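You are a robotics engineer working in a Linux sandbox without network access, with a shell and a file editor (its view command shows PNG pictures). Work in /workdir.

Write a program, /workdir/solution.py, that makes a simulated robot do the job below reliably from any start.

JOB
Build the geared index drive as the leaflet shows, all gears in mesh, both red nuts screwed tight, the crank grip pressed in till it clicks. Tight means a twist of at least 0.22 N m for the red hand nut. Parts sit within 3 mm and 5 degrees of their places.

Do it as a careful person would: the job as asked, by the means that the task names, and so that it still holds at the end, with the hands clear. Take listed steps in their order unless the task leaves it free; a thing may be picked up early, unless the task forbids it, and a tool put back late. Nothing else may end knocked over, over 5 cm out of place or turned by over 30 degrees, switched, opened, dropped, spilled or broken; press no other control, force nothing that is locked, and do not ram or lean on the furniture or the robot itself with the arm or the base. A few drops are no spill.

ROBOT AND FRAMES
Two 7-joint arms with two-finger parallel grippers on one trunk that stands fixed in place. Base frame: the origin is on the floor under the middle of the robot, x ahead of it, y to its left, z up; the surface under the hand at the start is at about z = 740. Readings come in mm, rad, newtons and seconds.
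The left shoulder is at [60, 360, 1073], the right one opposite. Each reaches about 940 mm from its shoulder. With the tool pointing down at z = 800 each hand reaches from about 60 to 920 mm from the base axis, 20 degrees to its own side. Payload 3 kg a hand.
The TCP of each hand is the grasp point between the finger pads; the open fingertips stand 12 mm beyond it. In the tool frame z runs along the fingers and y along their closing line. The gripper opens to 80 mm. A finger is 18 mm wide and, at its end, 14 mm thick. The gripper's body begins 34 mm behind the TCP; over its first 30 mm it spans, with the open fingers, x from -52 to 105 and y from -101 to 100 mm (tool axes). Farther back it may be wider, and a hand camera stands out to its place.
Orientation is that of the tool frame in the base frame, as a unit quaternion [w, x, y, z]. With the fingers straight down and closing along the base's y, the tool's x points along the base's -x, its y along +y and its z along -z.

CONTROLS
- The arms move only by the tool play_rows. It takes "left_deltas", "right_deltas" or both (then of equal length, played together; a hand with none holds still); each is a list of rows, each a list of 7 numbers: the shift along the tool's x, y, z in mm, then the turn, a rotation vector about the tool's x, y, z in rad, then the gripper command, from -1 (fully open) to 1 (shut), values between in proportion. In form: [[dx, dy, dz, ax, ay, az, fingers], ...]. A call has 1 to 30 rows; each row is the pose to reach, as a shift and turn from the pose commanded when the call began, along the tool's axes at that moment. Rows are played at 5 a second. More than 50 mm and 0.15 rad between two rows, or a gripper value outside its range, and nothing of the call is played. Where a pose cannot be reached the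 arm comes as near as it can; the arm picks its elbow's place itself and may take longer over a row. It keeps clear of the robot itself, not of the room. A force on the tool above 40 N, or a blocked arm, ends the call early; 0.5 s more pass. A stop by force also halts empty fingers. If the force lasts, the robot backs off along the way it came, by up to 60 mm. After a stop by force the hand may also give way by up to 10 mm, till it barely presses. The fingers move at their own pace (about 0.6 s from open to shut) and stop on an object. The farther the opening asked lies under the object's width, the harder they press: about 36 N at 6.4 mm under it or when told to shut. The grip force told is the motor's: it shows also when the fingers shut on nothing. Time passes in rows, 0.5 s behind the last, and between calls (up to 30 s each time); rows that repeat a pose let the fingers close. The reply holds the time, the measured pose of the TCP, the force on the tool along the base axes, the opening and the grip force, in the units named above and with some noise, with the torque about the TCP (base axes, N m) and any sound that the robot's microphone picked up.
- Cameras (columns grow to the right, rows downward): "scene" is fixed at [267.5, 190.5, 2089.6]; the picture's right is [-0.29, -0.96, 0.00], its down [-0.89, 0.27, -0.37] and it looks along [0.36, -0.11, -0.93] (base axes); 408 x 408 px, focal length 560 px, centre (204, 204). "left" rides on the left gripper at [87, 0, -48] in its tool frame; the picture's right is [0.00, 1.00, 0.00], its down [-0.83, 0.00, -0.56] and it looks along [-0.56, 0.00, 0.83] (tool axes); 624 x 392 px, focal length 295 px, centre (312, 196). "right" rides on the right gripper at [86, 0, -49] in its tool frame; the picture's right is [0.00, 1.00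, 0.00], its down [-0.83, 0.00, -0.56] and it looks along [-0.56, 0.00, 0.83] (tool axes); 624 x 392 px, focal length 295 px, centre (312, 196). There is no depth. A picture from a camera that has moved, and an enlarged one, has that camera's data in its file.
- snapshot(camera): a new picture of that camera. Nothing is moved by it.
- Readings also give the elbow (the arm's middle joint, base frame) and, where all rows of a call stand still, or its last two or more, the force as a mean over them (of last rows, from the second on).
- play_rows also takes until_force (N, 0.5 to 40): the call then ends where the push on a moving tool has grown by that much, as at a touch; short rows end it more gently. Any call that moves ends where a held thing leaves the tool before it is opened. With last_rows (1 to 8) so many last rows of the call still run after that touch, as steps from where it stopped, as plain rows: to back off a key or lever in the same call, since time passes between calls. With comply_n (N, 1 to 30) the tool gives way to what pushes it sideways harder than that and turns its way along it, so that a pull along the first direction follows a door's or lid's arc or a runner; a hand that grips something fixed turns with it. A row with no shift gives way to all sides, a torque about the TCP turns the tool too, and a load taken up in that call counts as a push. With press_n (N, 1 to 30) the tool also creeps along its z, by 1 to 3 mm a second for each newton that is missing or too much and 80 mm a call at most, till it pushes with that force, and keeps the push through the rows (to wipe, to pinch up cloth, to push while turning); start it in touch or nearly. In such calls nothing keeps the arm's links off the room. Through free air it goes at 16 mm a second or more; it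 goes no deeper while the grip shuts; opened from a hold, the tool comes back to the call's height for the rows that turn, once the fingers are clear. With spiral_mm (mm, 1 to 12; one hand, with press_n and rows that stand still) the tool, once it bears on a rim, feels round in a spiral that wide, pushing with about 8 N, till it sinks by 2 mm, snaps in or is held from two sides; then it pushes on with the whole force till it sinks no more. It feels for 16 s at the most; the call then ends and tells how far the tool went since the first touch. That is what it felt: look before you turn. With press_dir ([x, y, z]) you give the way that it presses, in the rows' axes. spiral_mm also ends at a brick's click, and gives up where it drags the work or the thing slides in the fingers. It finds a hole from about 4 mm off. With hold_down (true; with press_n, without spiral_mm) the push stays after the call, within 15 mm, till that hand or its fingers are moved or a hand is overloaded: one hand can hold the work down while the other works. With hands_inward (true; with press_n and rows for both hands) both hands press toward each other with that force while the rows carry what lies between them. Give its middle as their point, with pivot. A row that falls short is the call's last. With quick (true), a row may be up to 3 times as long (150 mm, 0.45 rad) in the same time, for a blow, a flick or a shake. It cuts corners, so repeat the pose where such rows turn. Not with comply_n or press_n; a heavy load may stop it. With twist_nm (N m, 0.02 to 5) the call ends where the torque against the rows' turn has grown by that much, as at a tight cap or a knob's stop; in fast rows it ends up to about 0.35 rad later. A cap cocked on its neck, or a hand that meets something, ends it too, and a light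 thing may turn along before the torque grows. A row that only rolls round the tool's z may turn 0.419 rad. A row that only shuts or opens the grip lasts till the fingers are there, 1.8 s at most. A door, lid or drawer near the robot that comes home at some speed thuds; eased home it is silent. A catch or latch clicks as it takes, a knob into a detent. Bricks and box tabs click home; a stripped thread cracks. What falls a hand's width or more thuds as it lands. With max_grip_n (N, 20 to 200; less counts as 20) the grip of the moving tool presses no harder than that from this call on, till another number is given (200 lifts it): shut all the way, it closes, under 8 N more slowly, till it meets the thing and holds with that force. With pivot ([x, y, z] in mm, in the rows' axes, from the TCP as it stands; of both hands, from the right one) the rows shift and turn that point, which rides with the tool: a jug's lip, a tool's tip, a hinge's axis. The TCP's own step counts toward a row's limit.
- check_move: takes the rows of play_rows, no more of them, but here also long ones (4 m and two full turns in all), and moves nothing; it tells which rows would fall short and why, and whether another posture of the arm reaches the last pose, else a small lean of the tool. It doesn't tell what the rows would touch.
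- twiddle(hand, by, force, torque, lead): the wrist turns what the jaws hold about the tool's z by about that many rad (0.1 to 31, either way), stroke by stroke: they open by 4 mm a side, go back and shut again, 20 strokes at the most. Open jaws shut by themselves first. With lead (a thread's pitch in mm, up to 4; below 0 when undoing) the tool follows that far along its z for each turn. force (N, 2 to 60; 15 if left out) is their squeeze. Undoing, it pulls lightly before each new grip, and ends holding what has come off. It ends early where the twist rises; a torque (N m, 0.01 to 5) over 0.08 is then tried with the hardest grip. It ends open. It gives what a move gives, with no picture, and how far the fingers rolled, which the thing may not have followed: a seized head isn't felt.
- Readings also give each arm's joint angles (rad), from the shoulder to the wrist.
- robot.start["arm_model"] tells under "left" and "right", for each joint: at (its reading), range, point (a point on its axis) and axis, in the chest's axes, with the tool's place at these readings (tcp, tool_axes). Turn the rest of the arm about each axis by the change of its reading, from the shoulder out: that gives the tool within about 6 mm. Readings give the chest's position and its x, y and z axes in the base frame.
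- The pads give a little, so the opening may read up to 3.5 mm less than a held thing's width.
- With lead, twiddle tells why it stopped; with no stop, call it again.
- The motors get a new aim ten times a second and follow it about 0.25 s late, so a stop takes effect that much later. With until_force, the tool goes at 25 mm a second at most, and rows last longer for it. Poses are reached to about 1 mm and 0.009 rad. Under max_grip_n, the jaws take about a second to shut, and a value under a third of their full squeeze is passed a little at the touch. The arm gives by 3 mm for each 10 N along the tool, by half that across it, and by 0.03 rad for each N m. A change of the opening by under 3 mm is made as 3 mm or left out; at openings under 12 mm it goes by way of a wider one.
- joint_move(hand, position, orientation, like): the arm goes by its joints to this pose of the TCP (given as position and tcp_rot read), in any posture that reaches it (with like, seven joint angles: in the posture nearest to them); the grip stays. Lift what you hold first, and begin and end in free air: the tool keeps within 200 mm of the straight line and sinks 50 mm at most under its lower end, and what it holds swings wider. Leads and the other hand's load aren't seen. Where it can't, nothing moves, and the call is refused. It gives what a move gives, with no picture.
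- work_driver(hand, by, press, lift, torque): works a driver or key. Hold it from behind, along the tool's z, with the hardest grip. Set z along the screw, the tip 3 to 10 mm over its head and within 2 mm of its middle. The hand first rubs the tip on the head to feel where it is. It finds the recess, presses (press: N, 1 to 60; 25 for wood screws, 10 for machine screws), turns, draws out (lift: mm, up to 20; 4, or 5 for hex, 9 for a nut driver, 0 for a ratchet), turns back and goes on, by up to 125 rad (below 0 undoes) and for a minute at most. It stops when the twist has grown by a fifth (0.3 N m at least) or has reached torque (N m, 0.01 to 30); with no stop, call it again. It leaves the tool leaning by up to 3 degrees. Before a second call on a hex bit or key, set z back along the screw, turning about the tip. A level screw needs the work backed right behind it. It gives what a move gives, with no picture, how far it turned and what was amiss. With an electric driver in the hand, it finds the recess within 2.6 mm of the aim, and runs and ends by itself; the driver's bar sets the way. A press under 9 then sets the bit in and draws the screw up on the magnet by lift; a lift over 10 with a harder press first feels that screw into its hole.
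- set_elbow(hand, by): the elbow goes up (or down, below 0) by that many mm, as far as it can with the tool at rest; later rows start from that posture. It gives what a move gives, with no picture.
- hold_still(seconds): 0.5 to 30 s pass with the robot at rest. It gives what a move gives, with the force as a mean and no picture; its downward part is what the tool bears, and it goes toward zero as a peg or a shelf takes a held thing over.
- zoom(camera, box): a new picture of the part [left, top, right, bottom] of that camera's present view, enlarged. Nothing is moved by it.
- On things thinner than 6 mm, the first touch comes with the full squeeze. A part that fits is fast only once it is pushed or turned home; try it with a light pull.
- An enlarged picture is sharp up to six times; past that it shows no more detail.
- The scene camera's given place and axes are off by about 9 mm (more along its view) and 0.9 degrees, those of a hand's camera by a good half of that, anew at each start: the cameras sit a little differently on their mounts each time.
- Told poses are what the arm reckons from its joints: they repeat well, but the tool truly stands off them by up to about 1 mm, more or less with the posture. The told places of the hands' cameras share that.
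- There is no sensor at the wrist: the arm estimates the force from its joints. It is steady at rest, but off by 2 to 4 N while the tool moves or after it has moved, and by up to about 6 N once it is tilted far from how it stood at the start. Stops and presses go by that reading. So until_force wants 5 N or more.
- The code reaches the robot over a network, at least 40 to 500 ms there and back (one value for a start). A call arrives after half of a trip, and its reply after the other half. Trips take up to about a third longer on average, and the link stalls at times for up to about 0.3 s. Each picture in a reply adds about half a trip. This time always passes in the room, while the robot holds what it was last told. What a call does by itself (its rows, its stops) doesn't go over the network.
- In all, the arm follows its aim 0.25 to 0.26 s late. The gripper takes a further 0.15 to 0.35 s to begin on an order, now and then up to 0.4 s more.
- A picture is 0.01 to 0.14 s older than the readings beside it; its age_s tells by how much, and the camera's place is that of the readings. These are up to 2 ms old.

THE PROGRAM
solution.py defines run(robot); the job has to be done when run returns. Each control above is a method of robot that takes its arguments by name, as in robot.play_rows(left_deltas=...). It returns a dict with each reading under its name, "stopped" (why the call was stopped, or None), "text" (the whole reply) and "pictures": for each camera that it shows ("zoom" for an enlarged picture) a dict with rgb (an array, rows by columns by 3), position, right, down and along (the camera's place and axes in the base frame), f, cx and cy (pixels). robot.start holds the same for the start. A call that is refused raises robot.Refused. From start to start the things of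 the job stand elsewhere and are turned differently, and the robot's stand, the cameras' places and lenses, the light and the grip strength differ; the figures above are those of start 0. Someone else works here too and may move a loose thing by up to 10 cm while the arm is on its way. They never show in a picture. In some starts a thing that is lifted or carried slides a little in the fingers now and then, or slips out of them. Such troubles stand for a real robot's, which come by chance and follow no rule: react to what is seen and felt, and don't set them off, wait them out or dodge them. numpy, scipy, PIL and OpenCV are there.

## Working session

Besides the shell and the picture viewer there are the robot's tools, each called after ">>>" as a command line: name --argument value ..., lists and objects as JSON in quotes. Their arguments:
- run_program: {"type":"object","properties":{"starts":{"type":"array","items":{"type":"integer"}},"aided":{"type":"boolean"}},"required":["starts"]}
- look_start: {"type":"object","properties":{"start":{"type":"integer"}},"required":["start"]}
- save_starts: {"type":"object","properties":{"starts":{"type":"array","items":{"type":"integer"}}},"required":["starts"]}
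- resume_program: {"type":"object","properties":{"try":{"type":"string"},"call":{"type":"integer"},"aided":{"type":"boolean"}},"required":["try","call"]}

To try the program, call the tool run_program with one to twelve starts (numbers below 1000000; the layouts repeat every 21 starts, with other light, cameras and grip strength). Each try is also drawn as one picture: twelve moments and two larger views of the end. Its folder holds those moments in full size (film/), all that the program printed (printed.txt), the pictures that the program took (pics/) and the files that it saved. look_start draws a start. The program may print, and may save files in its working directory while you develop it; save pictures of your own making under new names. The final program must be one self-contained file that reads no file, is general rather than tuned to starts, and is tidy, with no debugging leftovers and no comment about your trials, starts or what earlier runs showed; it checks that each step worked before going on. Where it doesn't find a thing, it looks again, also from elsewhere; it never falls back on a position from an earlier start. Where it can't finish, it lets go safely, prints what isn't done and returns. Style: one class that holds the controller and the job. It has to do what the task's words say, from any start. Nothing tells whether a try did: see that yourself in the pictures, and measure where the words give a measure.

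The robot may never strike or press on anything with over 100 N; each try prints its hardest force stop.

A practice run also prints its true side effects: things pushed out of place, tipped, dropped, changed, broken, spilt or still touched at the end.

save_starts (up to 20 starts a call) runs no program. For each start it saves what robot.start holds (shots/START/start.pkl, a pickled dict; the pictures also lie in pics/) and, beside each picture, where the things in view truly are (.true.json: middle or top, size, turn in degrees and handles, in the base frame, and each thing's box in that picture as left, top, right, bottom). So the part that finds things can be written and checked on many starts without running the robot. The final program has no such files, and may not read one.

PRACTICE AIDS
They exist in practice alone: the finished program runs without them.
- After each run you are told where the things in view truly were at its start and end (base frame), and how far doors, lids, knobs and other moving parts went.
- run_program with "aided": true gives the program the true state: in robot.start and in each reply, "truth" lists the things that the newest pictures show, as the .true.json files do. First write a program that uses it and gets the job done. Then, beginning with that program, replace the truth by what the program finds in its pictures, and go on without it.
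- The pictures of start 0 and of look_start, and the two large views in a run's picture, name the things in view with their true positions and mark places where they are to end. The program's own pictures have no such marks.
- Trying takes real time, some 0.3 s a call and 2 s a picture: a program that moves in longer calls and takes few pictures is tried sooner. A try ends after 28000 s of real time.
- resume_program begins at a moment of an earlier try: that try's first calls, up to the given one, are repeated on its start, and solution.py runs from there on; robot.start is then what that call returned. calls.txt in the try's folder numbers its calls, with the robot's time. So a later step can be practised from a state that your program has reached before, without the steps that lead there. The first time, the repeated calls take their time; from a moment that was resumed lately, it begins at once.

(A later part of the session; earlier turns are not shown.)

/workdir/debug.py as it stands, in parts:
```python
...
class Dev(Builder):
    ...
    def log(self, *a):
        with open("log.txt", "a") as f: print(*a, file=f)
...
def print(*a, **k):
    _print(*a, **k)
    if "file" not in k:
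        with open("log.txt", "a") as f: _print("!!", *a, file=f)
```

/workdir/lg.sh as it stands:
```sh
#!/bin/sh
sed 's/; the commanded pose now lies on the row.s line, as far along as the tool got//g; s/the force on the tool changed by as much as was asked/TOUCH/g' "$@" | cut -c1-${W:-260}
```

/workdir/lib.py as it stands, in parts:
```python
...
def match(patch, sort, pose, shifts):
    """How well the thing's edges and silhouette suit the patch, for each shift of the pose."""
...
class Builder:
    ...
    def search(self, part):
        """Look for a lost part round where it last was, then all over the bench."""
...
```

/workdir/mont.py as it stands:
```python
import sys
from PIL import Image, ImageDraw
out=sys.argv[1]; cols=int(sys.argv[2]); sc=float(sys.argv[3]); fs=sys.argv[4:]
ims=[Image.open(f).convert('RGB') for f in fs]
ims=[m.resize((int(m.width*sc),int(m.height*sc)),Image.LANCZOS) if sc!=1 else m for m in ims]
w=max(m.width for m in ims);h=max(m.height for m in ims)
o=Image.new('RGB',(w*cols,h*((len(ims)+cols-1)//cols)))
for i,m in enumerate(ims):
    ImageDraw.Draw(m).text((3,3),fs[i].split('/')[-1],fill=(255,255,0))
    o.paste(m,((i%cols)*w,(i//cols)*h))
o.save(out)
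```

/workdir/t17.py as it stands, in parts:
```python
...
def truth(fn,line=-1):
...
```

```bash
cd /workdir && for s in 126 127 129 131 132 134 136; do echo "=== $s"; grep -B7 -A6 "!! Trouble" runs/029_start$s/log.txt | grep -v "  close\|CHECKPOINT\|\]  spot \|^\[[0-9 s]*\]  $" | W=190 ./lg.sh; done | head -230
```

```text
=== 126
   <469 twiddle> the twist at the wrist rose to the torque asked for ['fingers rolled: 2.356', 'strokes: 3', 'stopped: the twist at the wrist rose to the torque asked for']
[469 985s]  twiddled <749.0 180.9 832.7 yaw 9.1 lean 179.2> 1.63 47.50 [-0.1, -0.1, 0.0] [-0.02, 0.06, 0.05] 2.356 -0.12
[473 988s] o056 fitted nut 0.78 <747.5 181.0 814.5 yaw -171.8 lean 0.0> local <-111.4 18.2 56.4 yaw -81.5 lean 0.0> 1
[473 988s]  direct nut 4.96 right 12 <826.2 -177.8 757.6 yaw 173.7 lean 168.0>
[478 1001s] o057 relocate nut 0.00 <826.4 -177.9 740.0 yaw 53.7 lean 0.0>
!! Trouble: the nut isn't where it was seen
[488 1021s] o058 tumbled nut 0.63 <820.3 -236.5 739.5 yaw 165.3 lean 0.6> spot [ 820.22 -236.56  749.57]
[489 1021s] o059 checked nut 0.85 <820.1 -236.5 739.7 yaw 165.1 lean 2.1>
[489 1021s] o060 checked nut 0.74 <820.7 -236.7 764.6 yaw 165.0 lean 178.7>
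[489 1021s]  direct nut 1.07 right 0 <820.4 -236.6 756.1 yaw 165.1 lean 180.0>
[492 1041s] o061 relocate nut 0.84 <820.7 -236.7 739.6 yaw 165.0 lean 0.0>
[497 1048s]  gripped 3.18 30.50 26.10 [-1.7, 0.5, -0.5]
!! Trouble: the base doesn't show clearly
[504 1060s]  rest <573.7 89.7 740.1 yaw -135.3 lean 0.0>
[508 1068s] o062 hold nut 0.68 <572.9 90.0 749.8 yaw -135.4 lean 1.7> moved [ 0.2   0.41 12.36] [-0.88  1.43  0.34] width 30.00
--
[538 1117s]  direct nut 0.65 right 0 <574.3 90.3 756.1 yaw -135.4 lean 180.0>
[541 1122s] o063 relocate nut 0.79 <573.5 89.8 739.6 yaw -135.4 lean 0.0>
[546 1130s]  gripped 3.41 30.20 26.00 [-2.2, 1.3, 1.5]
   <548 play_rows> stopped in row 8 (right hand): the held thing left the tool; the commanded pose is now the measured one []
!! Trouble: the nut slipped out of the fingers
[560 1160s] o064 tumbled nut 0.64 <574.3 89.1 739.8 yaw 102.7 lean 1.6> spot [574.19  88.29 749.57]
[561 1160s] o065 checked nut 0.82 <574.0 88.7 739.5 yaw 102.7 lean 1.2>
=== 127
[379 710s] o045 relocate crank arm 0.92 <761.2 429.8 739.9 yaw -73.3 lean 0.0>
[384 717s]  gripped 2.63 31.40 22.90 [-0.1, -0.5, 0.4]
[385 718s]  rest <576.4 88.3 739.9 yaw -30.3 lean 0.0>
   <386 play_rows> stopped in row 11 (left hand): the held thing left the tool; the commanded pose is now the measured one []
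!! Trouble: the crank arm slipped out of the fingers
--
[591 1420s]  eased 2 [-2.01 -0.61 13.1 ] <679.5 177.3 845.3 yaw 165.5 lean 179.3> [1.1, -0.3, -0.6]
   <592 play_rows> stopped in row 6 (left hand): TOUCH []
[592 1421s]  lowered [-1.31 -0.61  9.  ] [-0.3, -0.3, 1.6] [0.13, -0.06, 0.02]
[594 1424s]  eased 3 [ 0.29 -1.71 13.7 ] <681.8 176.2 845.9 yaw 165.1 lean 179.5> [0.1, 0.3, 0.0]
   <595 play_rows> stopped in row 6 (left hand): TOUCH []
[595 1426s]  lowered [ 1.29 -0.91  9.7 ] [0.1, -0.4, 1.2] [0.05, 0.05, -0.07]
!! Trouble: the crank grip didn't go down
[600 1433s] o071 fitted crank arm 0.81 <684.9 160.7 793.4 yaw 106.9 lean 5.5> local <-91.8 -46.2 35.3 yaw -163.0 lean 5.5> 1
[603 1437s] o072 hold crank grip 0.80 <677.9 177.8 821.4 yaw -13.2 lean 7.7> moved [2.27 0.14 2.03] [-0.2   7.63 -0.04] width 19.90
=== 129
   <517 twiddle> the twist at the wrist rose to the torque asked for ['fingers rolled: 4.538', 'strokes: 4', 'stopped: the twist at the wrist rose to the torque asked for']
[517 1350s]  twiddled <749.1 -48.9 830.5 yaw -116.6 lean 179.1> -0.71 47.50 [2.0, -0.4, -0.1] [0.18, 0.09, -0.08] 4.538 0.56
[521 1354s] o062 fitted nut 0.76 <748.5 -47.7 814.1 yaw 63.1 lean 0.0> local <117.8 20.1 55.9 yaw 153.3 lean 0.0> 1
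[521 1354s]  direct crank arm 8.86 left 0 <575.2 9.5 754.3 yaw -120.2 lean 180.0>
[525 1364s] o063 relocate crank arm 0.01 <575.7 9.7 740.1 yaw 149.4 lean 0.0>
!! Trouble: the crank arm isn't where it was seen
[535 1388s] o064 tumbled crank arm 0.91 <561.9 -81.7 740.2 yaw 127.5 lean 0.3> spot [561.8  -81.72 746.21]
[536 1388s] o065 checked crank arm 0.95 <561.9 -81.7 740.1 yaw 127.5 lean 0.1>
[536 1388s]  direct crank arm 5.90 left 0 <561.9 -81.7 754.4 yaw -142.5 lean 180.0>
=== 131
[182 324s]  direct crank gear 2.06 left 0 <799.2 282.9 781.8 yaw -101.4 lean 180.0>
[186 334s] o017 relocate crank gear 0.89 <799.1 282.3 740.9 yaw 78.4 lean 0.0>
[191 340s]  gripped 3.72 0.00 18.40 [-0.3, 0.0, 1.1]
!! Trouble: the grasp of the crank gear failed
=== 132
[103 207s]  direct white spacer 6.53 left 0 <654.7 333.1 763.0 yaw 165.0 lean 180.0>
[106 212s] o005 relocate white spacer 0.95 <655.1 333.4 749.5 yaw -0.0 lean 0.0>
[111 218s]  gripped 3.01 21.50 36.80 [-1.3, -1.4, 2.2]
   <113 play_rows> stopped in row 9 (left hand): the held thing left the tool; the commanded pose is now the measured one []
!! Trouble: the white spacer slipped out of the fingers
--
[364 682s]  eased 2 [ 0.88 -0.03  5.87] <749.5 -45.6 809.8 yaw 90.0 lean 166.2> [-2.2, -1.0, 3.3]
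   <365 play_rows> stopped in row 3 (left hand): TOUCH []
[365 684s]  lowered [ 0.78 -0.03  5.77] [-2.2, -2.6, 1.9] [0.2, 0.16, -0.07]
[366 688s]  eased 3 [0.88 0.07 5.77] <749.5 -45.5 809.7 yaw 89.9 lean 166.0> [-1.8, 0.3, 5.9]
   <367 play_rows> stopped in row 3 (left hand): TOUCH []
[367 690s]  lowered [ 0.88 -0.03  5.77] [-1.0, 0.1, 2.9] [0.02, -0.12, 0.0]
!! Trouble: the pillar didn't go down
[372 698s] o043 base 0.81 0.62 <729.3 70.8 758.0 yaw -89.9 lean 0.0>
[376 702s] o044 hold pillar 0.97 <750.3 -47.6 838.0 yaw -90.0 lean 0.7> moved [1.69 0.45 8.84] [-0.56  0.21  0.14] width 17.50
=== 134
[129 224s]  direct blue spacer 5.53 left 0 <587.7 433.8 767.6 yaw -165.0 lean 180.0>
[132 229s] o009 relocate blue spacer 0.97 <588.3 434.4 750.1 yaw 0.1 lean 0.0>
[137 234s]  gripped 3.17 23.20 32.50 [-1.9, -2.7, 2.4]
   <139 play_rows> stopped in row 4 (left hand): the held thing left the tool; the commanded pose is now the measured one []
!! Trouble: the blue spacer slipped out of the fingers
--
[277 454s]  direct index gear 4.44 right 12 <807.6 -309.9 767.7 yaw -176.1 lean 168.0>
[281 462s] o031 relocate index gear 0.90 <809.3 -310.4 740.7 yaw 33.8 lean 0.0>
[286 468s]  gripped 2.56 29.40 33.20 [0.1, -1.2, 0.1]
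   <289 play_rows> stopped in row 13 (right hand): the held thing left the tool; the commanded pose is now the measured one []
!! Trouble: the index gear slipped out of the fingers
--
[395 684s]  direct bridge 6.20 left 0 <835.6 299.5 754.5 yaw 101.8 lean 180.0>
[398 690s] o049 relocate bridge 0.83 <836.0 298.3 740.9 yaw -78.4 lean 0.0>
[403 696s]  gripped 3.49 27.10 33.00 [-3.0, -1.6, 1.4]
   <404 play_rows> stopped in row 4 (left hand): the held thing left the tool; the commanded pose is now the measured one []
!! Trouble: the bridge slipped out of the fingers
[415 716s] o050 tumbled bridge 0.90 <837.1 298.8 740.5 yaw -78.9 lean 0.9> spot [836.86 298.85 746.52]
[415 716s] o051 checked bridge 0.90 <837.1 298.8 740.5 yaw -78.9 lean 0.9>
[415 716s]  direct bridge 6.29 left 0 <837.0 298.8 754.7 yaw 101.1 lean 180.0>
[418 752s] o052 relocate bridge 0.22 <838.3 310.8 740.8 yaw -78.9 lean 0.0>
!! Trouble: the bridge isn't where it was seen
--
   <543 twiddle> the twist at the wrist rose to the torque asked for ['fingers rolled: 2.356', 'strokes: 3', 'stopped: the twist at the wrist rose to the torque asked for']
[543 1137s]  twiddled <748.6 181.1 828.6 yaw 9.1 lean 179.6> -3.08 47.60 [-1.1, 0.8, 0.5] [-0.08, 0.1, 0.14] 2.356 0.47
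[547 1141s] o066 fitted nut 0.81 <747.6 180.8 815.2 yaw -171.4 lean 0.0> local <-112.0 19.3 56.5 yaw -81.3 lean 0.0> 1
[547 1141s]  direct nut 2.47 right 0 <817.1 -181.0 756.6 yaw -142.4 lean 180.0>
[552 1152s] o067 relocate nut 0.14 <816.5 -180.8 740.6 yaw 16.8 lean 0.0>
!! Trouble: the nut isn't where it was seen
[562 1172s] o068 tumbled nut 0.59 <831.6 -194.0 740.0 yaw 146.6 lean 0.2> spot [ 831.43 -194.13  750.18]
[563 1172s] o069 checked nut 0.85 <831.6 -193.9 739.7 yaw 146.9 lean 1.2>
=== 136
[212 352s]  eased 2 [ 2.1  -0.34 25.81] <688.5 151.5 819.7 yaw 171.7 lean 166.9> [-1.5, 3.8, 7.0]
   <213 play_rows> stopped in row 4 (left hand): TOUCH []
[213 353s]  lowered [ 1.9  -0.34 25.61] [-0.8, 2.0, 1.3] [-0.32, -0.22, -0.11]
[214 358s]  eased 3 [ 2.   -0.14 24.81] <688.4 151.7 818.7 yaw 171.6 lean 167.0> [-1.6, 1.9, 7.0]
   <215 play_rows> stopped in row 3 (left hand): TOUCH []
[215 359s]  lowered [ 1.8  -0.04 24.61] [0.3, 1.8, 1.7] [-0.22, -0.14, -0.06]
!! Trouble: the crank gear didn't go down
[221 367s] o021 base 0.84 0.85 <730.6 71.4 758.4 yaw -90.1 lean 0.0>
[221 367s] o022 fitted middle gear 0.87 <750.3 116.3 766.7 yaw 0.3 lean 0.0> local <-45.0 19.5 8.3 yaw 90.3 lean 0.0> 1
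[224 370s] o023 hold crank gear 0.83 <685.1 152.6 820.1 yaw 13.5 lean 7.0> moved [ 2.62 -0.07 -1.78] [0.08 6.86 0.92] width 23.70
```

```bash
cd /workdir && for s in 126 127 128 129 130 131 132 133 134 135 136; do echo -n "$s: "; grep -h "fitted crank gear\|fitted crank arm\|o[0-9]* lean\| pressed\| tip " runs/029_start$s/log.txt | tail -9 | sed -E 's/.*fitted crank (gear|arm) ([0-9.]+) .*local <([-0-9.]+) ([-0-9.]+) [-0-9.]+ yaw ([-0-9.]+) lean ([0-9.]+)>.*/\1 y\5 l\6;/; s/.* lean ([0-9.]+) <.*local <([-0-9.]+) ([-0-9.]+) [-0-9.]+ yaw [-0-9.]+ lean ([0-9.]+)>/grip \2 \3 l\4;/; s/.*pressed ([0-9]+) <([0-9.]+) ([0-9.]+).*/P\1(\2,\3)/; s/.* tip ([-0-9.]+).*/tip \1/' | tr '\n' ' '; echo; done; python - <<'E'
import re
for s in range(126,137):
    l=open(f'runs/029_start{s}/truth.txt').readlines()[-1]
    print(s,re.findall(r'(crank \w+) \[[^\]]*\] y(-?\d+) t(\S+?)(?:;|$)',l))
E
```

```text
126: gear y-164.8 l0.0; gear y-164.5 l0.0; arm y-164.6 l1.9; arm y-164.6 l1.6; P13(680.6,179.4) P16(680.7,179.8) tip 0.17 grip -110.1 -48.7 l3.4; 
127: arm y-165.1 l3.0; arm y-164.9 l2.6; arm y-163.0 l5.5; P13(681.3,180.3) P16(681.3,180.8) P20(681.6,181.1) P25(682.5,182.6) tip -0.34 grip -110.1 -49.9 l1.6; 
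128: gear y105.2 l0.0; gear y105.1 l0.0; arm y-164.8 l2.5; arm y-164.7 l2.4; P13(681.6,178.3) P16(682.0,178.8) tip 0.16 grip -110.8 -48.4 l2.1; 
129: gear y-165.1 l0.0; arm y-165.1 l4.6; arm y-164.8 l4.3; P13(680.6,180.0) P16(680.5,180.6) tip -0.47 grip -108.7 -49.4 l4.6; tip -0.37 grip -109.2 -50.2 l3.5; 
130: gear y105.2 l0.0; gear y158.6 l0.0; gear y158.7 l0.0; arm y158.3 l0.8; arm y158.1 l1.6; P13(698.5,177.8) P16(699.0,178.0) tip -0.51 grip -106.2 -31.4 l0.7; 
131: gear y-74.3 l0.0; gear y-74.4 l0.0; arm y-163.3 l5.0; arm y-163.2 l3.8; P13(680.0,178.7) P16(679.6,179.3) tip -0.43 grip -107.5 -51.2 l4.4; 
132: gear y105.1 l0.0; gear y105.4 l0.0; arm y-164.8 l3.6; arm y-164.4 l3.6; P13(679.5,180.0) P16(679.4,180.1) tip -0.62 grip -108.6 -51.3 l4.1; 
133: gear y-165.2 l0.0; gear y-165.3 l0.0; arm y-165.3 l4.7; arm y-165.1 l4.1; P13(680.7,180.1) P16(680.9,180.7) tip -0.61 grip -110.6 -48.9 l3.3; 
134: gear y104.5 l0.0; gear y104.4 l0.0; arm y-166.1 l0.5; arm y-166.8 l2.2; P13(681.5,180.6) P16(681.2,180.6) P20(681.5,181.3) tip -0.45 grip -110.1 -45.0 l0.9; 
135: gear y105.0 l0.0; gear y105.0 l0.0; arm y-165.6 l0.9; arm y-165.8 l1.5; P13(678.9,178.7) P16(679.8,179.4) tip -1.25 grip -107.8 -48.5 l1.5; 
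136: gear y104.7 l0.0; gear y105.1 l0.0; arm y-164.8 l2.1; arm y-164.8 l2.2; P13(683.5,180.4) P16(683.7,180.9) tip -0.12 grip -110.4 -47.7 l4.5; 
126 [('crank gear', '-77', '0'), ('crank arm', '103', '4'), ('crank grip', '-103', '4')]
127 [('crank gear', '-78', '0'), ('crank arm', '102', '1'), ('crank grip', '-114', '1')]
128 [('crank gear', '-78', '0'), ('crank arm', '102', '2'), ('crank grip', '-116', '2')]
129 [('crank gear', '-76', '0'), ('crank arm', '104', '4'), ('crank grip', '-97', '4')]
130 [('crank gear', '-113', '0'), ('crank arm', '67', '1'), ('crank grip', '-118', '1')]
131 [('crank gear', '-75', '0'), ('crank arm', '105', '5'), ('crank grip', '-114', '5')]
132 [('crank gear', '-75', '0'), ('crank arm', '105', '4'), ('crank grip', '-95', '4')]
133 [('crank gear', '-76', '0'), ('crank arm', '104', '4'), ('crank grip', '-111', '4')]
134 [('crank gear', '-84', '0'), ('crank arm', '96', '1'), ('crank grip', '-133', '1')]
135 [('crank gear', '-78', '0'), ('crank arm', '102', '2'), ('crank grip', '-102', '2')]
136 [('crank gear', '-79', '0'), ('crank arm', '101', '5'), ('crank grip', '-100', '5')]
```

View /workdir/start0/pics/000_scene.png

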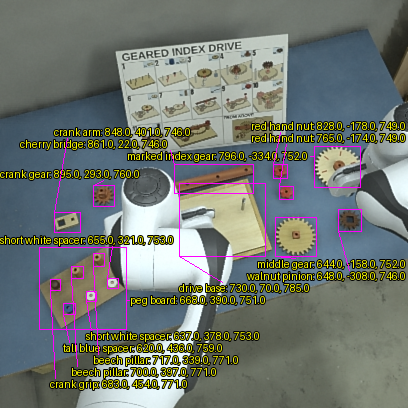

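```bash
cd /workdir && cat > t40.py <<'E'
import pickle,glob,re,sys
import numpy as np
from lib import *
for run in sorted(glob.glob('runs/026_*')+glob.glob('runs/029_*')+glob.glob('runs/020_*')):
    out=[]
    for f in sorted(glob.glob(run+'/o*.pkl')):
        if not glob.glob(f[:-4]+'_lean*'): continue
        d=pickle.load(open(f,'rb'))
        arm=d['state']['base']@d['state']['parts'][12]['pose']
        ax=arm[:3,:3].T@d['pose'][:3,2]
        out.append('out %.1f side %.1f'%tuple(np.degrees(ax[:2])))
    try:
        l=open(run+'/truth.txt').readlines()[-1]
        t=re.findall(r'crank (\w+) \[[^\]]*\] y(-?\d+) t(\S+?)(?:;|$)',l)
    except Exception: t=''
    if out: print(run[5:],out,t)
E
python t40.py; grep -A8 "^57[0-9] " runs/029_start136/trace.txt | head -0; sed -n '/^57[0-9] /p;/^58[0-9] /p' runs/029_start136/trace.txt | cut -c1-110
```

```text
020_start66 ['out 0.4 side 0.2'] [('gear', '-77', '0'), ('arm', '103', '0'), ('grip', '-98', '0')]
020_start68 ['out 2.7 side 0.2'] [('gear', '-78', '0'), ('arm', '102', '3'), ('grip', '-117', '3')]
026_start105 ['out 3.9 side -0.1'] [('gear', '-77', '0'), ('arm', '103', '4'), ('grip', '-104', '4')]
026_start106 ['out 1.1 side 0.3'] [('gear', '-77', '0'), ('arm', '103', '1'), ('grip', '-110', '1')]
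026_start107 ['out 0.7 side 0.3'] [('gear', '-77', '0'), ('arm', '103', '1'), ('grip', '-117', '1')]
026_start109 ['out 2.9 side 0.3'] [('gear', '-79', '0'), ('arm', '101', '3'), ('grip', '-128', '3')]
026_start110 ['out 2.1 side 0.3'] [('gear', '-168', '0'), ('arm', '102', '2'), ('grip', '-116', '2')]
026_start112 ['out 1.7 side 0.3'] [('gear', '-79', '0'), ('arm', '101', '2'), ('grip', '-113', '2')]
026_start113 ['out 0.6 side 0.3'] [('gear', '-77', '0'), ('arm', '103', '1'), ('grip', '-106', '1')]
026_start114 ['out 1.8 side 0.5'] [('gear', '-76', '0'), ('arm', '104', '2'), ('grip', '-115', '2')]
029_start126 ['out 3.4 side 0.5'] [('gear', '-77', '0'), ('arm', '103', '4'), ('grip', '-103', '4')]
029_start127 ['out 1.5 side 0.2'] [('gear', '-78', '0'), ('arm', '102', '1'), ('grip', '-114', '1')]
029_start128 ['out 2.1 side -0.1'] [('gear', '-78', '0'), ('arm', '102', '2'), ('grip', '-116', '2')]
029_start129 ['out 4.6 side 0.9', 'out 3.4 side 0.3'] [('gear', '-76', '0'), ('arm', '104', '4'), ('grip', '-97', '4')]
029_start130 ['out 0.6 side 0.3'] [('gear', '-113', '0'), ('arm', '67', '1'), ('grip', '-118', '1')]
029_start131 ['out 4.4 side 0.6'] [('gear', '-75', '0'), ('arm', '105', '5'), ('grip', '-114', '5')]
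029_start132 ['out 4.1 side 0.3'] [('gear', '-75', '0'), ('arm', '105', '4'), ('grip', '-95', '4')]
029_start133 ['out 3.2 side 0.5'] [('gear', '-76', '0'), ('arm', '104', '4'), ('grip', '-111', '4')]
029_start134 ['out 0.9 side 0.1'] [('gear', '-84', '0'), ('arm', '96', '1'), ('grip', '-133', '1')]
029_start135 ['out 1.5 side 0.2'] [('gear', '-78', '0'), ('arm', '102', '2'), ('grip', '-102', '2')]
029_start136 ['out 4.5 side -0.0'] [('gear', '-79', '0'), ('arm', '101', '5'), ('grip', '-100', '5')]
570 play_rows left 1246.9 [682.2, 179.7, 837.9] F [1.3, 0.3, 0.6] M [-0.17, 0.11, 0.02] w 19.5 26.7 q [0.162, 
571 play_rows left 1248.0 [682.4, 179.6, 832.4] F [0.5, 0.3, 4.1] M [-0.2, 0.07, 0.01] w 19.5 26.8 q [0.162, 0
572 play_rows left 1251.4 [683.5, 180.4, 830.2] F [-0.4, 5.4, 12.9] M [-0.39, 0.06, -0.06] w 19.7 27.2 q [0.16
573 play_rows left 1254.5 [683.7, 180.9, 828.2] F [-3.2, 5.8, 16.8] M [-0.41, 0.06, -0.07] w 19.7 26.7 q [0.15
574 play_rows left 1255.7 [683.3, 180.6, 828.7] F [0.5, 4.6, 9.1] M [-0.43, 0.0, -0.01] w 19.7 27.1 q [0.161, 
575 play_rows left 1256.6 [682.5, 179.7, 830.1] F [1.5, 5.1, 5.1] M [-0.5, 0.07, 0.02] w 19.7 27.3 q [0.162, 0
576 play_rows left 1258.0 [682.4, 179.7, 830.2] F [0.1, 3.3, -0.3] M [-0.55, -0.02, -0.02] w 29.8 0.1 q [0.161
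577 play_rows left 1259.3 [681.8, 178.2, 862.0] F [1.3, 0.6, 0.9] M [-0.18, 0.02, -0.03] w 29.8 0.0 q [0.157, 
578 play_rows left 1262.5 [690.4, 144.2, 872.9] F [2.0, 0.7, -1.0] M [-0.21, 0.15, 0.07] w 0.0 21.2 q [0.042, 
579 play_rows left 1264.1 [690.7, 144.3, 827.4] F [-0.5, 0.5, 1.3] M [-0.14, -0.26, 0.01] w 0.0 21.4 q [0.054,
580 play_rows left 1266.0 [691.4, 143.9, 818.1] F [-1.8, 0.6, 6.6] M [-0.05, -0.09, -0.04] w 0.0 21.2 q [0.061
581 play_rows left 1267.2 [691.4, 145.2, 818.0] F [-0.1, -1.4, 8.8] M [-0.14, -0.04, -0.04] w 0.0 21.2 q [0.05
582 play_rows left 1269.5 [690.6, 146.1, 821.3] F [0.3, 0.1, -0.9] M [-0.04, -0.12, -0.13] w 0.0 21.3 q [0.056
583 play_rows left 1270.8 [690.8, 145.9, 871.1] F [-1.1, 1.9, 1.1] M [-0.32, -0.02, -0.04] w 0.0 20.5 q [0.037
584 play_rows left 1274.8 [709.3, 184.1, 933.1] F [1.4, 1.3, -2.3] M [-0.28, 0.11, -0.04] w 79.7 0.2 q [0.143,
585 hold_still right 1276.0 [650.6, -469.1, 1004.9] F [1.9, 1.8, -0.6] M [-0.32, 0.38, -0.21] w 47.6 0.1 q [-0
588 play_rows left 1279.0 [650.4, 470.3, 1002.6] F [-1.3, 0.7, 1.1] M [-0.27, -0.29, 0.0] w 79.7 0.0 q [-0.147
```

```bash
cd /workdir && cat > t41.py <<'E'
import pickle,glob,re,sys
import numpy as np
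from lib import *
import devtools
for run in sorted(glob.glob('runs/029_*')):
    T={int(l.split()[0]):l for l in open(run+'/truth.txt')}
    out=[]
    for l in open(run+'/log.txt'):
        m=re.match(r'\[(\d+) \d+s\] (o\d+) (relocate|hold|fitted) index gear ([\d.]+) <\S+ \S+ \S+ yaw (\S+)',l)
        if m:
            n=int(m[1]); t=re.search(r'index gear \[[^\]]*\] y(-?\d+)',T.get(n,''))
            if t: out.append(f"{m[2]} {m[3]} {m[4]} err {(float(m[5])-int(t[1])+30)%60-30:.0f}")
    print(run[5:],out)
E
python t41.py; grep -n "^def \|^class " devtools.py; python mont.py /tmp/m.png 2 1 runs/029_start127/o*relocate_index* runs/029_start128/o*relocate_index* runs/029_start127/o*fitted_index* runs/029_start126/o*relocate_index*
```

```text
029_start126 ['o030 relocate 0.92 err -0', 'o033 hold 0.83 err 0', 'o034 fitted 0.90 err 0']
029_start127 ['o032 relocate 0.91 err -0', 'o035 hold 0.87 err -12', 'o036 fitted 0.88 err -0']
029_start128 ['o028 relocate 0.92 err 0', 'o031 hold 0.86 err -12', 'o032 fitted 0.90 err -0']
029_start129 ['o030 relocate 0.93 err 0', 'o033 hold 0.86 err 12', 'o034 fitted 0.92 err -0']
029_start130 ['o028 relocate 0.90 err 0', 'o031 hold 0.84 err 0', 'o032 fitted 0.80 err 0']
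029_start131 ['o031 relocate 0.84 err 0', 'o034 hold 0.74 err -0', 'o035 fitted 0.82 err 0']
029_start132 ['o031 relocate 0.91 err 0', 'o034 hold 0.85 err -12', 'o035 fitted 0.89 err 0']
029_start133 ['o028 relocate 0.93 err 0', 'o031 hold 0.83 err 0', 'o032 fitted 0.92 err 0']
029_start134 ['o031 relocate 0.90 err -0', 'o034 relocate 0.87 err 0', 'o037 hold 0.87 err 12', 'o038 fitted 0.89 err -0']
029_start135 ['o030 relocate 0.92 err 0', 'o033 hold 0.82 err 0', 'o034 fitted 0.91 err 0']
029_start136 ['o031 relocate 0.89 err -0', 'o034 hold 0.79 err 0', 'o035 fitted 0.88 err 0']
5:def overlay(view,solids,pose,sc=1,img=None,col=(255,0,255)):
12:def montage(ims,cols,fn):
17:def back(view,px,z):
21:def load_obs(fn):
27:def P(a): return f"<{a[0,3]:.2f} {a[1,3]:.2f} {a[2,3]:.2f} yaw {np.degrees(yaw_of(a)):.2f} lean {np.degrees(lean_of(a)):.2f}>"
28:def fit_shape(make, p0, sp, obs, reaches=(3,2,1,.6,.5), pose_sp=(1,1,.15,0,0,.03)):
61:def load_pic(fn):
65:def builder_from(state,width=None,start=0):
72:def screen_obs(d,but):
```

View /tmp/m.png

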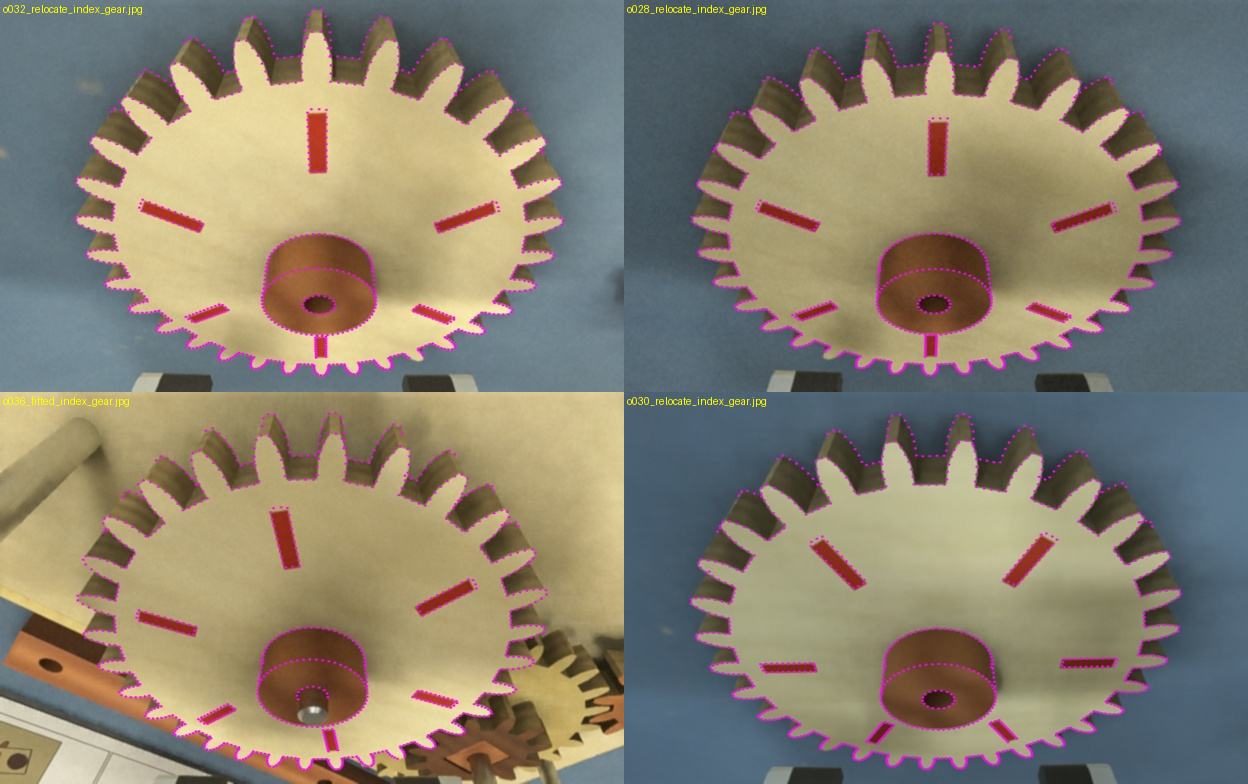

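```bash
cd /workdir && for s in 127 129 126; do grep -h "index gear" runs/029_start$s/log.txt | grep -v "spot" | cut -c1-190; python - <<E
import re
print([(l.split()[0],re.search(r'index gear (\[[^\]]*\] y-?\d+ t\d+)',l)[1]) for l in open('runs/029_start$s/truth.txt') if 'index gear' in l and 240<int(l.split()[0])<330][:9])
E
done; python mont.py /tmp/m.png 2 1 runs/029_start127/o*hold_index* runs/029_start129/o*hold_index*
```

```text
[290 551s]  direct index gear 4.28 right 12 <812.4 -332.1 767.0 yaw -169.1 lean 168.0>
[294 560s] o032 relocate index gear 0.91 <810.9 -331.0 740.8 yaw 10.9 lean 0.0>
[309 586s] o035 hold index gear 0.87 <750.2 28.9 850.4 yaw 30.6 lean 0.1> moved [ 0.54 -0.05  0.18] [ 1.17 -0.12  5.01] width 27.40
[319 609s] o036 fitted index gear 0.88 <750.6 29.1 779.7 yaw 48.5 lean 0.0> local <39.6 19.9 21.7 yaw 138.6 lean 0.0> 1
[('247', '[811.0, -330.0, 752.0] y-109 t0'), ('248', '[811.0, -330.0, 752.0] y-109 t0'), ('256', '[811.0, -330.0, 752.0] y-109 t0'), ('259', '[811.0, -330.0, 752.0] y-109 t0'), ('262', '[811.0, -330.0, 752.0] y-109 t0'), ('263', '[811.0, -330.0, 752.0] y-109 t0'), ('266', '[811.0, -330.0, 752.0] y-109 t0'), ('276', '[811.0, -330.0, 752.0] y-109 t0'), ('279', '[811.0, -330.0, 752.0] y-109 t0')]
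[273 525s]  direct index gear 4.54 right 12 <844.1 -304.2 767.3 yaw 161.3 lean 168.0>
[277 535s] o030 relocate index gear 0.93 <845.4 -304.4 740.4 yaw 41.2 lean 0.0>
[293 566s] o033 hold index gear 0.86 <749.8 31.5 851.6 yaw 101.4 lean 0.3> moved [-0.77  0.7   0.24] [-1.15  0.06 -5.33] width 27.30
[303 591s] o034 fitted index gear 0.92 <748.5 30.2 779.2 yaw 143.8 lean 0.0> local <39.2 19.3 21.2 yaw -126.1 lean 0.0> 1
[('242', '[847.0, -305.0, 752.0] y-79 t0'), ('250', '[847.0, -305.0, 752.0] y-79 t0'), ('260', '[847.0, -305.0, 752.0] y-79 t0'), ('263', '[847.0, -305.0, 752.0] y-79 t0'), ('273', '[847.0, -305.0, 752.0] y-79 t0'), ('277', '[847.0, -305.0, 752.0] y-79 t0'), ('288', '[747.0, 78.0, 891.0] y-31 t0'), ('289', '[747.0, 78.0, 891.0] y-31 t0'), ('292', '[751.0, 32.0, 863.0] y-31 t0')]
[277 493s]  direct index gear 4.44 right 12 <794.0 -333.1 767.1 yaw -178.1 lean 168.0>
[281 502s] o030 relocate index gear 0.92 <794.9 -333.1 740.4 yaw 31.9 lean 0.0>
[295 528s] o033 hold index gear 0.83 <749.3 32.0 850.7 yaw 36.0 lean 0.3> moved [0.   0.38 0.12] [-0.06  0.11 -0.01] width 29.50
[305 541s] o034 fitted index gear 0.90 <749.2 31.2 779.0 yaw 36.1 lean 0.0> local <39.0 20.1 21.0 yaw 126.0 lean 0.0> 1
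[('246', '[796.0, -334.0, 752.0] y-88 t0'), ('254', '[796.0, -334.0, 752.0] y-88 t0'), ('264', '[796.0, -334.0, 752.0] y-88 t0'), ('267', '[796.0, -334.0, 752.0] y-88 t0'), ('277', '[796.0, -334.0, 752.0] y-88 t0'), ('281', '[796.0, -334.0, 752.0] y-88 t0'), ('291', '[775.0, 33.0, 891.0] y-84 t0'), ('292', '[775.0, 33.0, 891.0] y-84 t0'), ('295', '[750.0, 32.0, 862.0] y-84 t0')]
```

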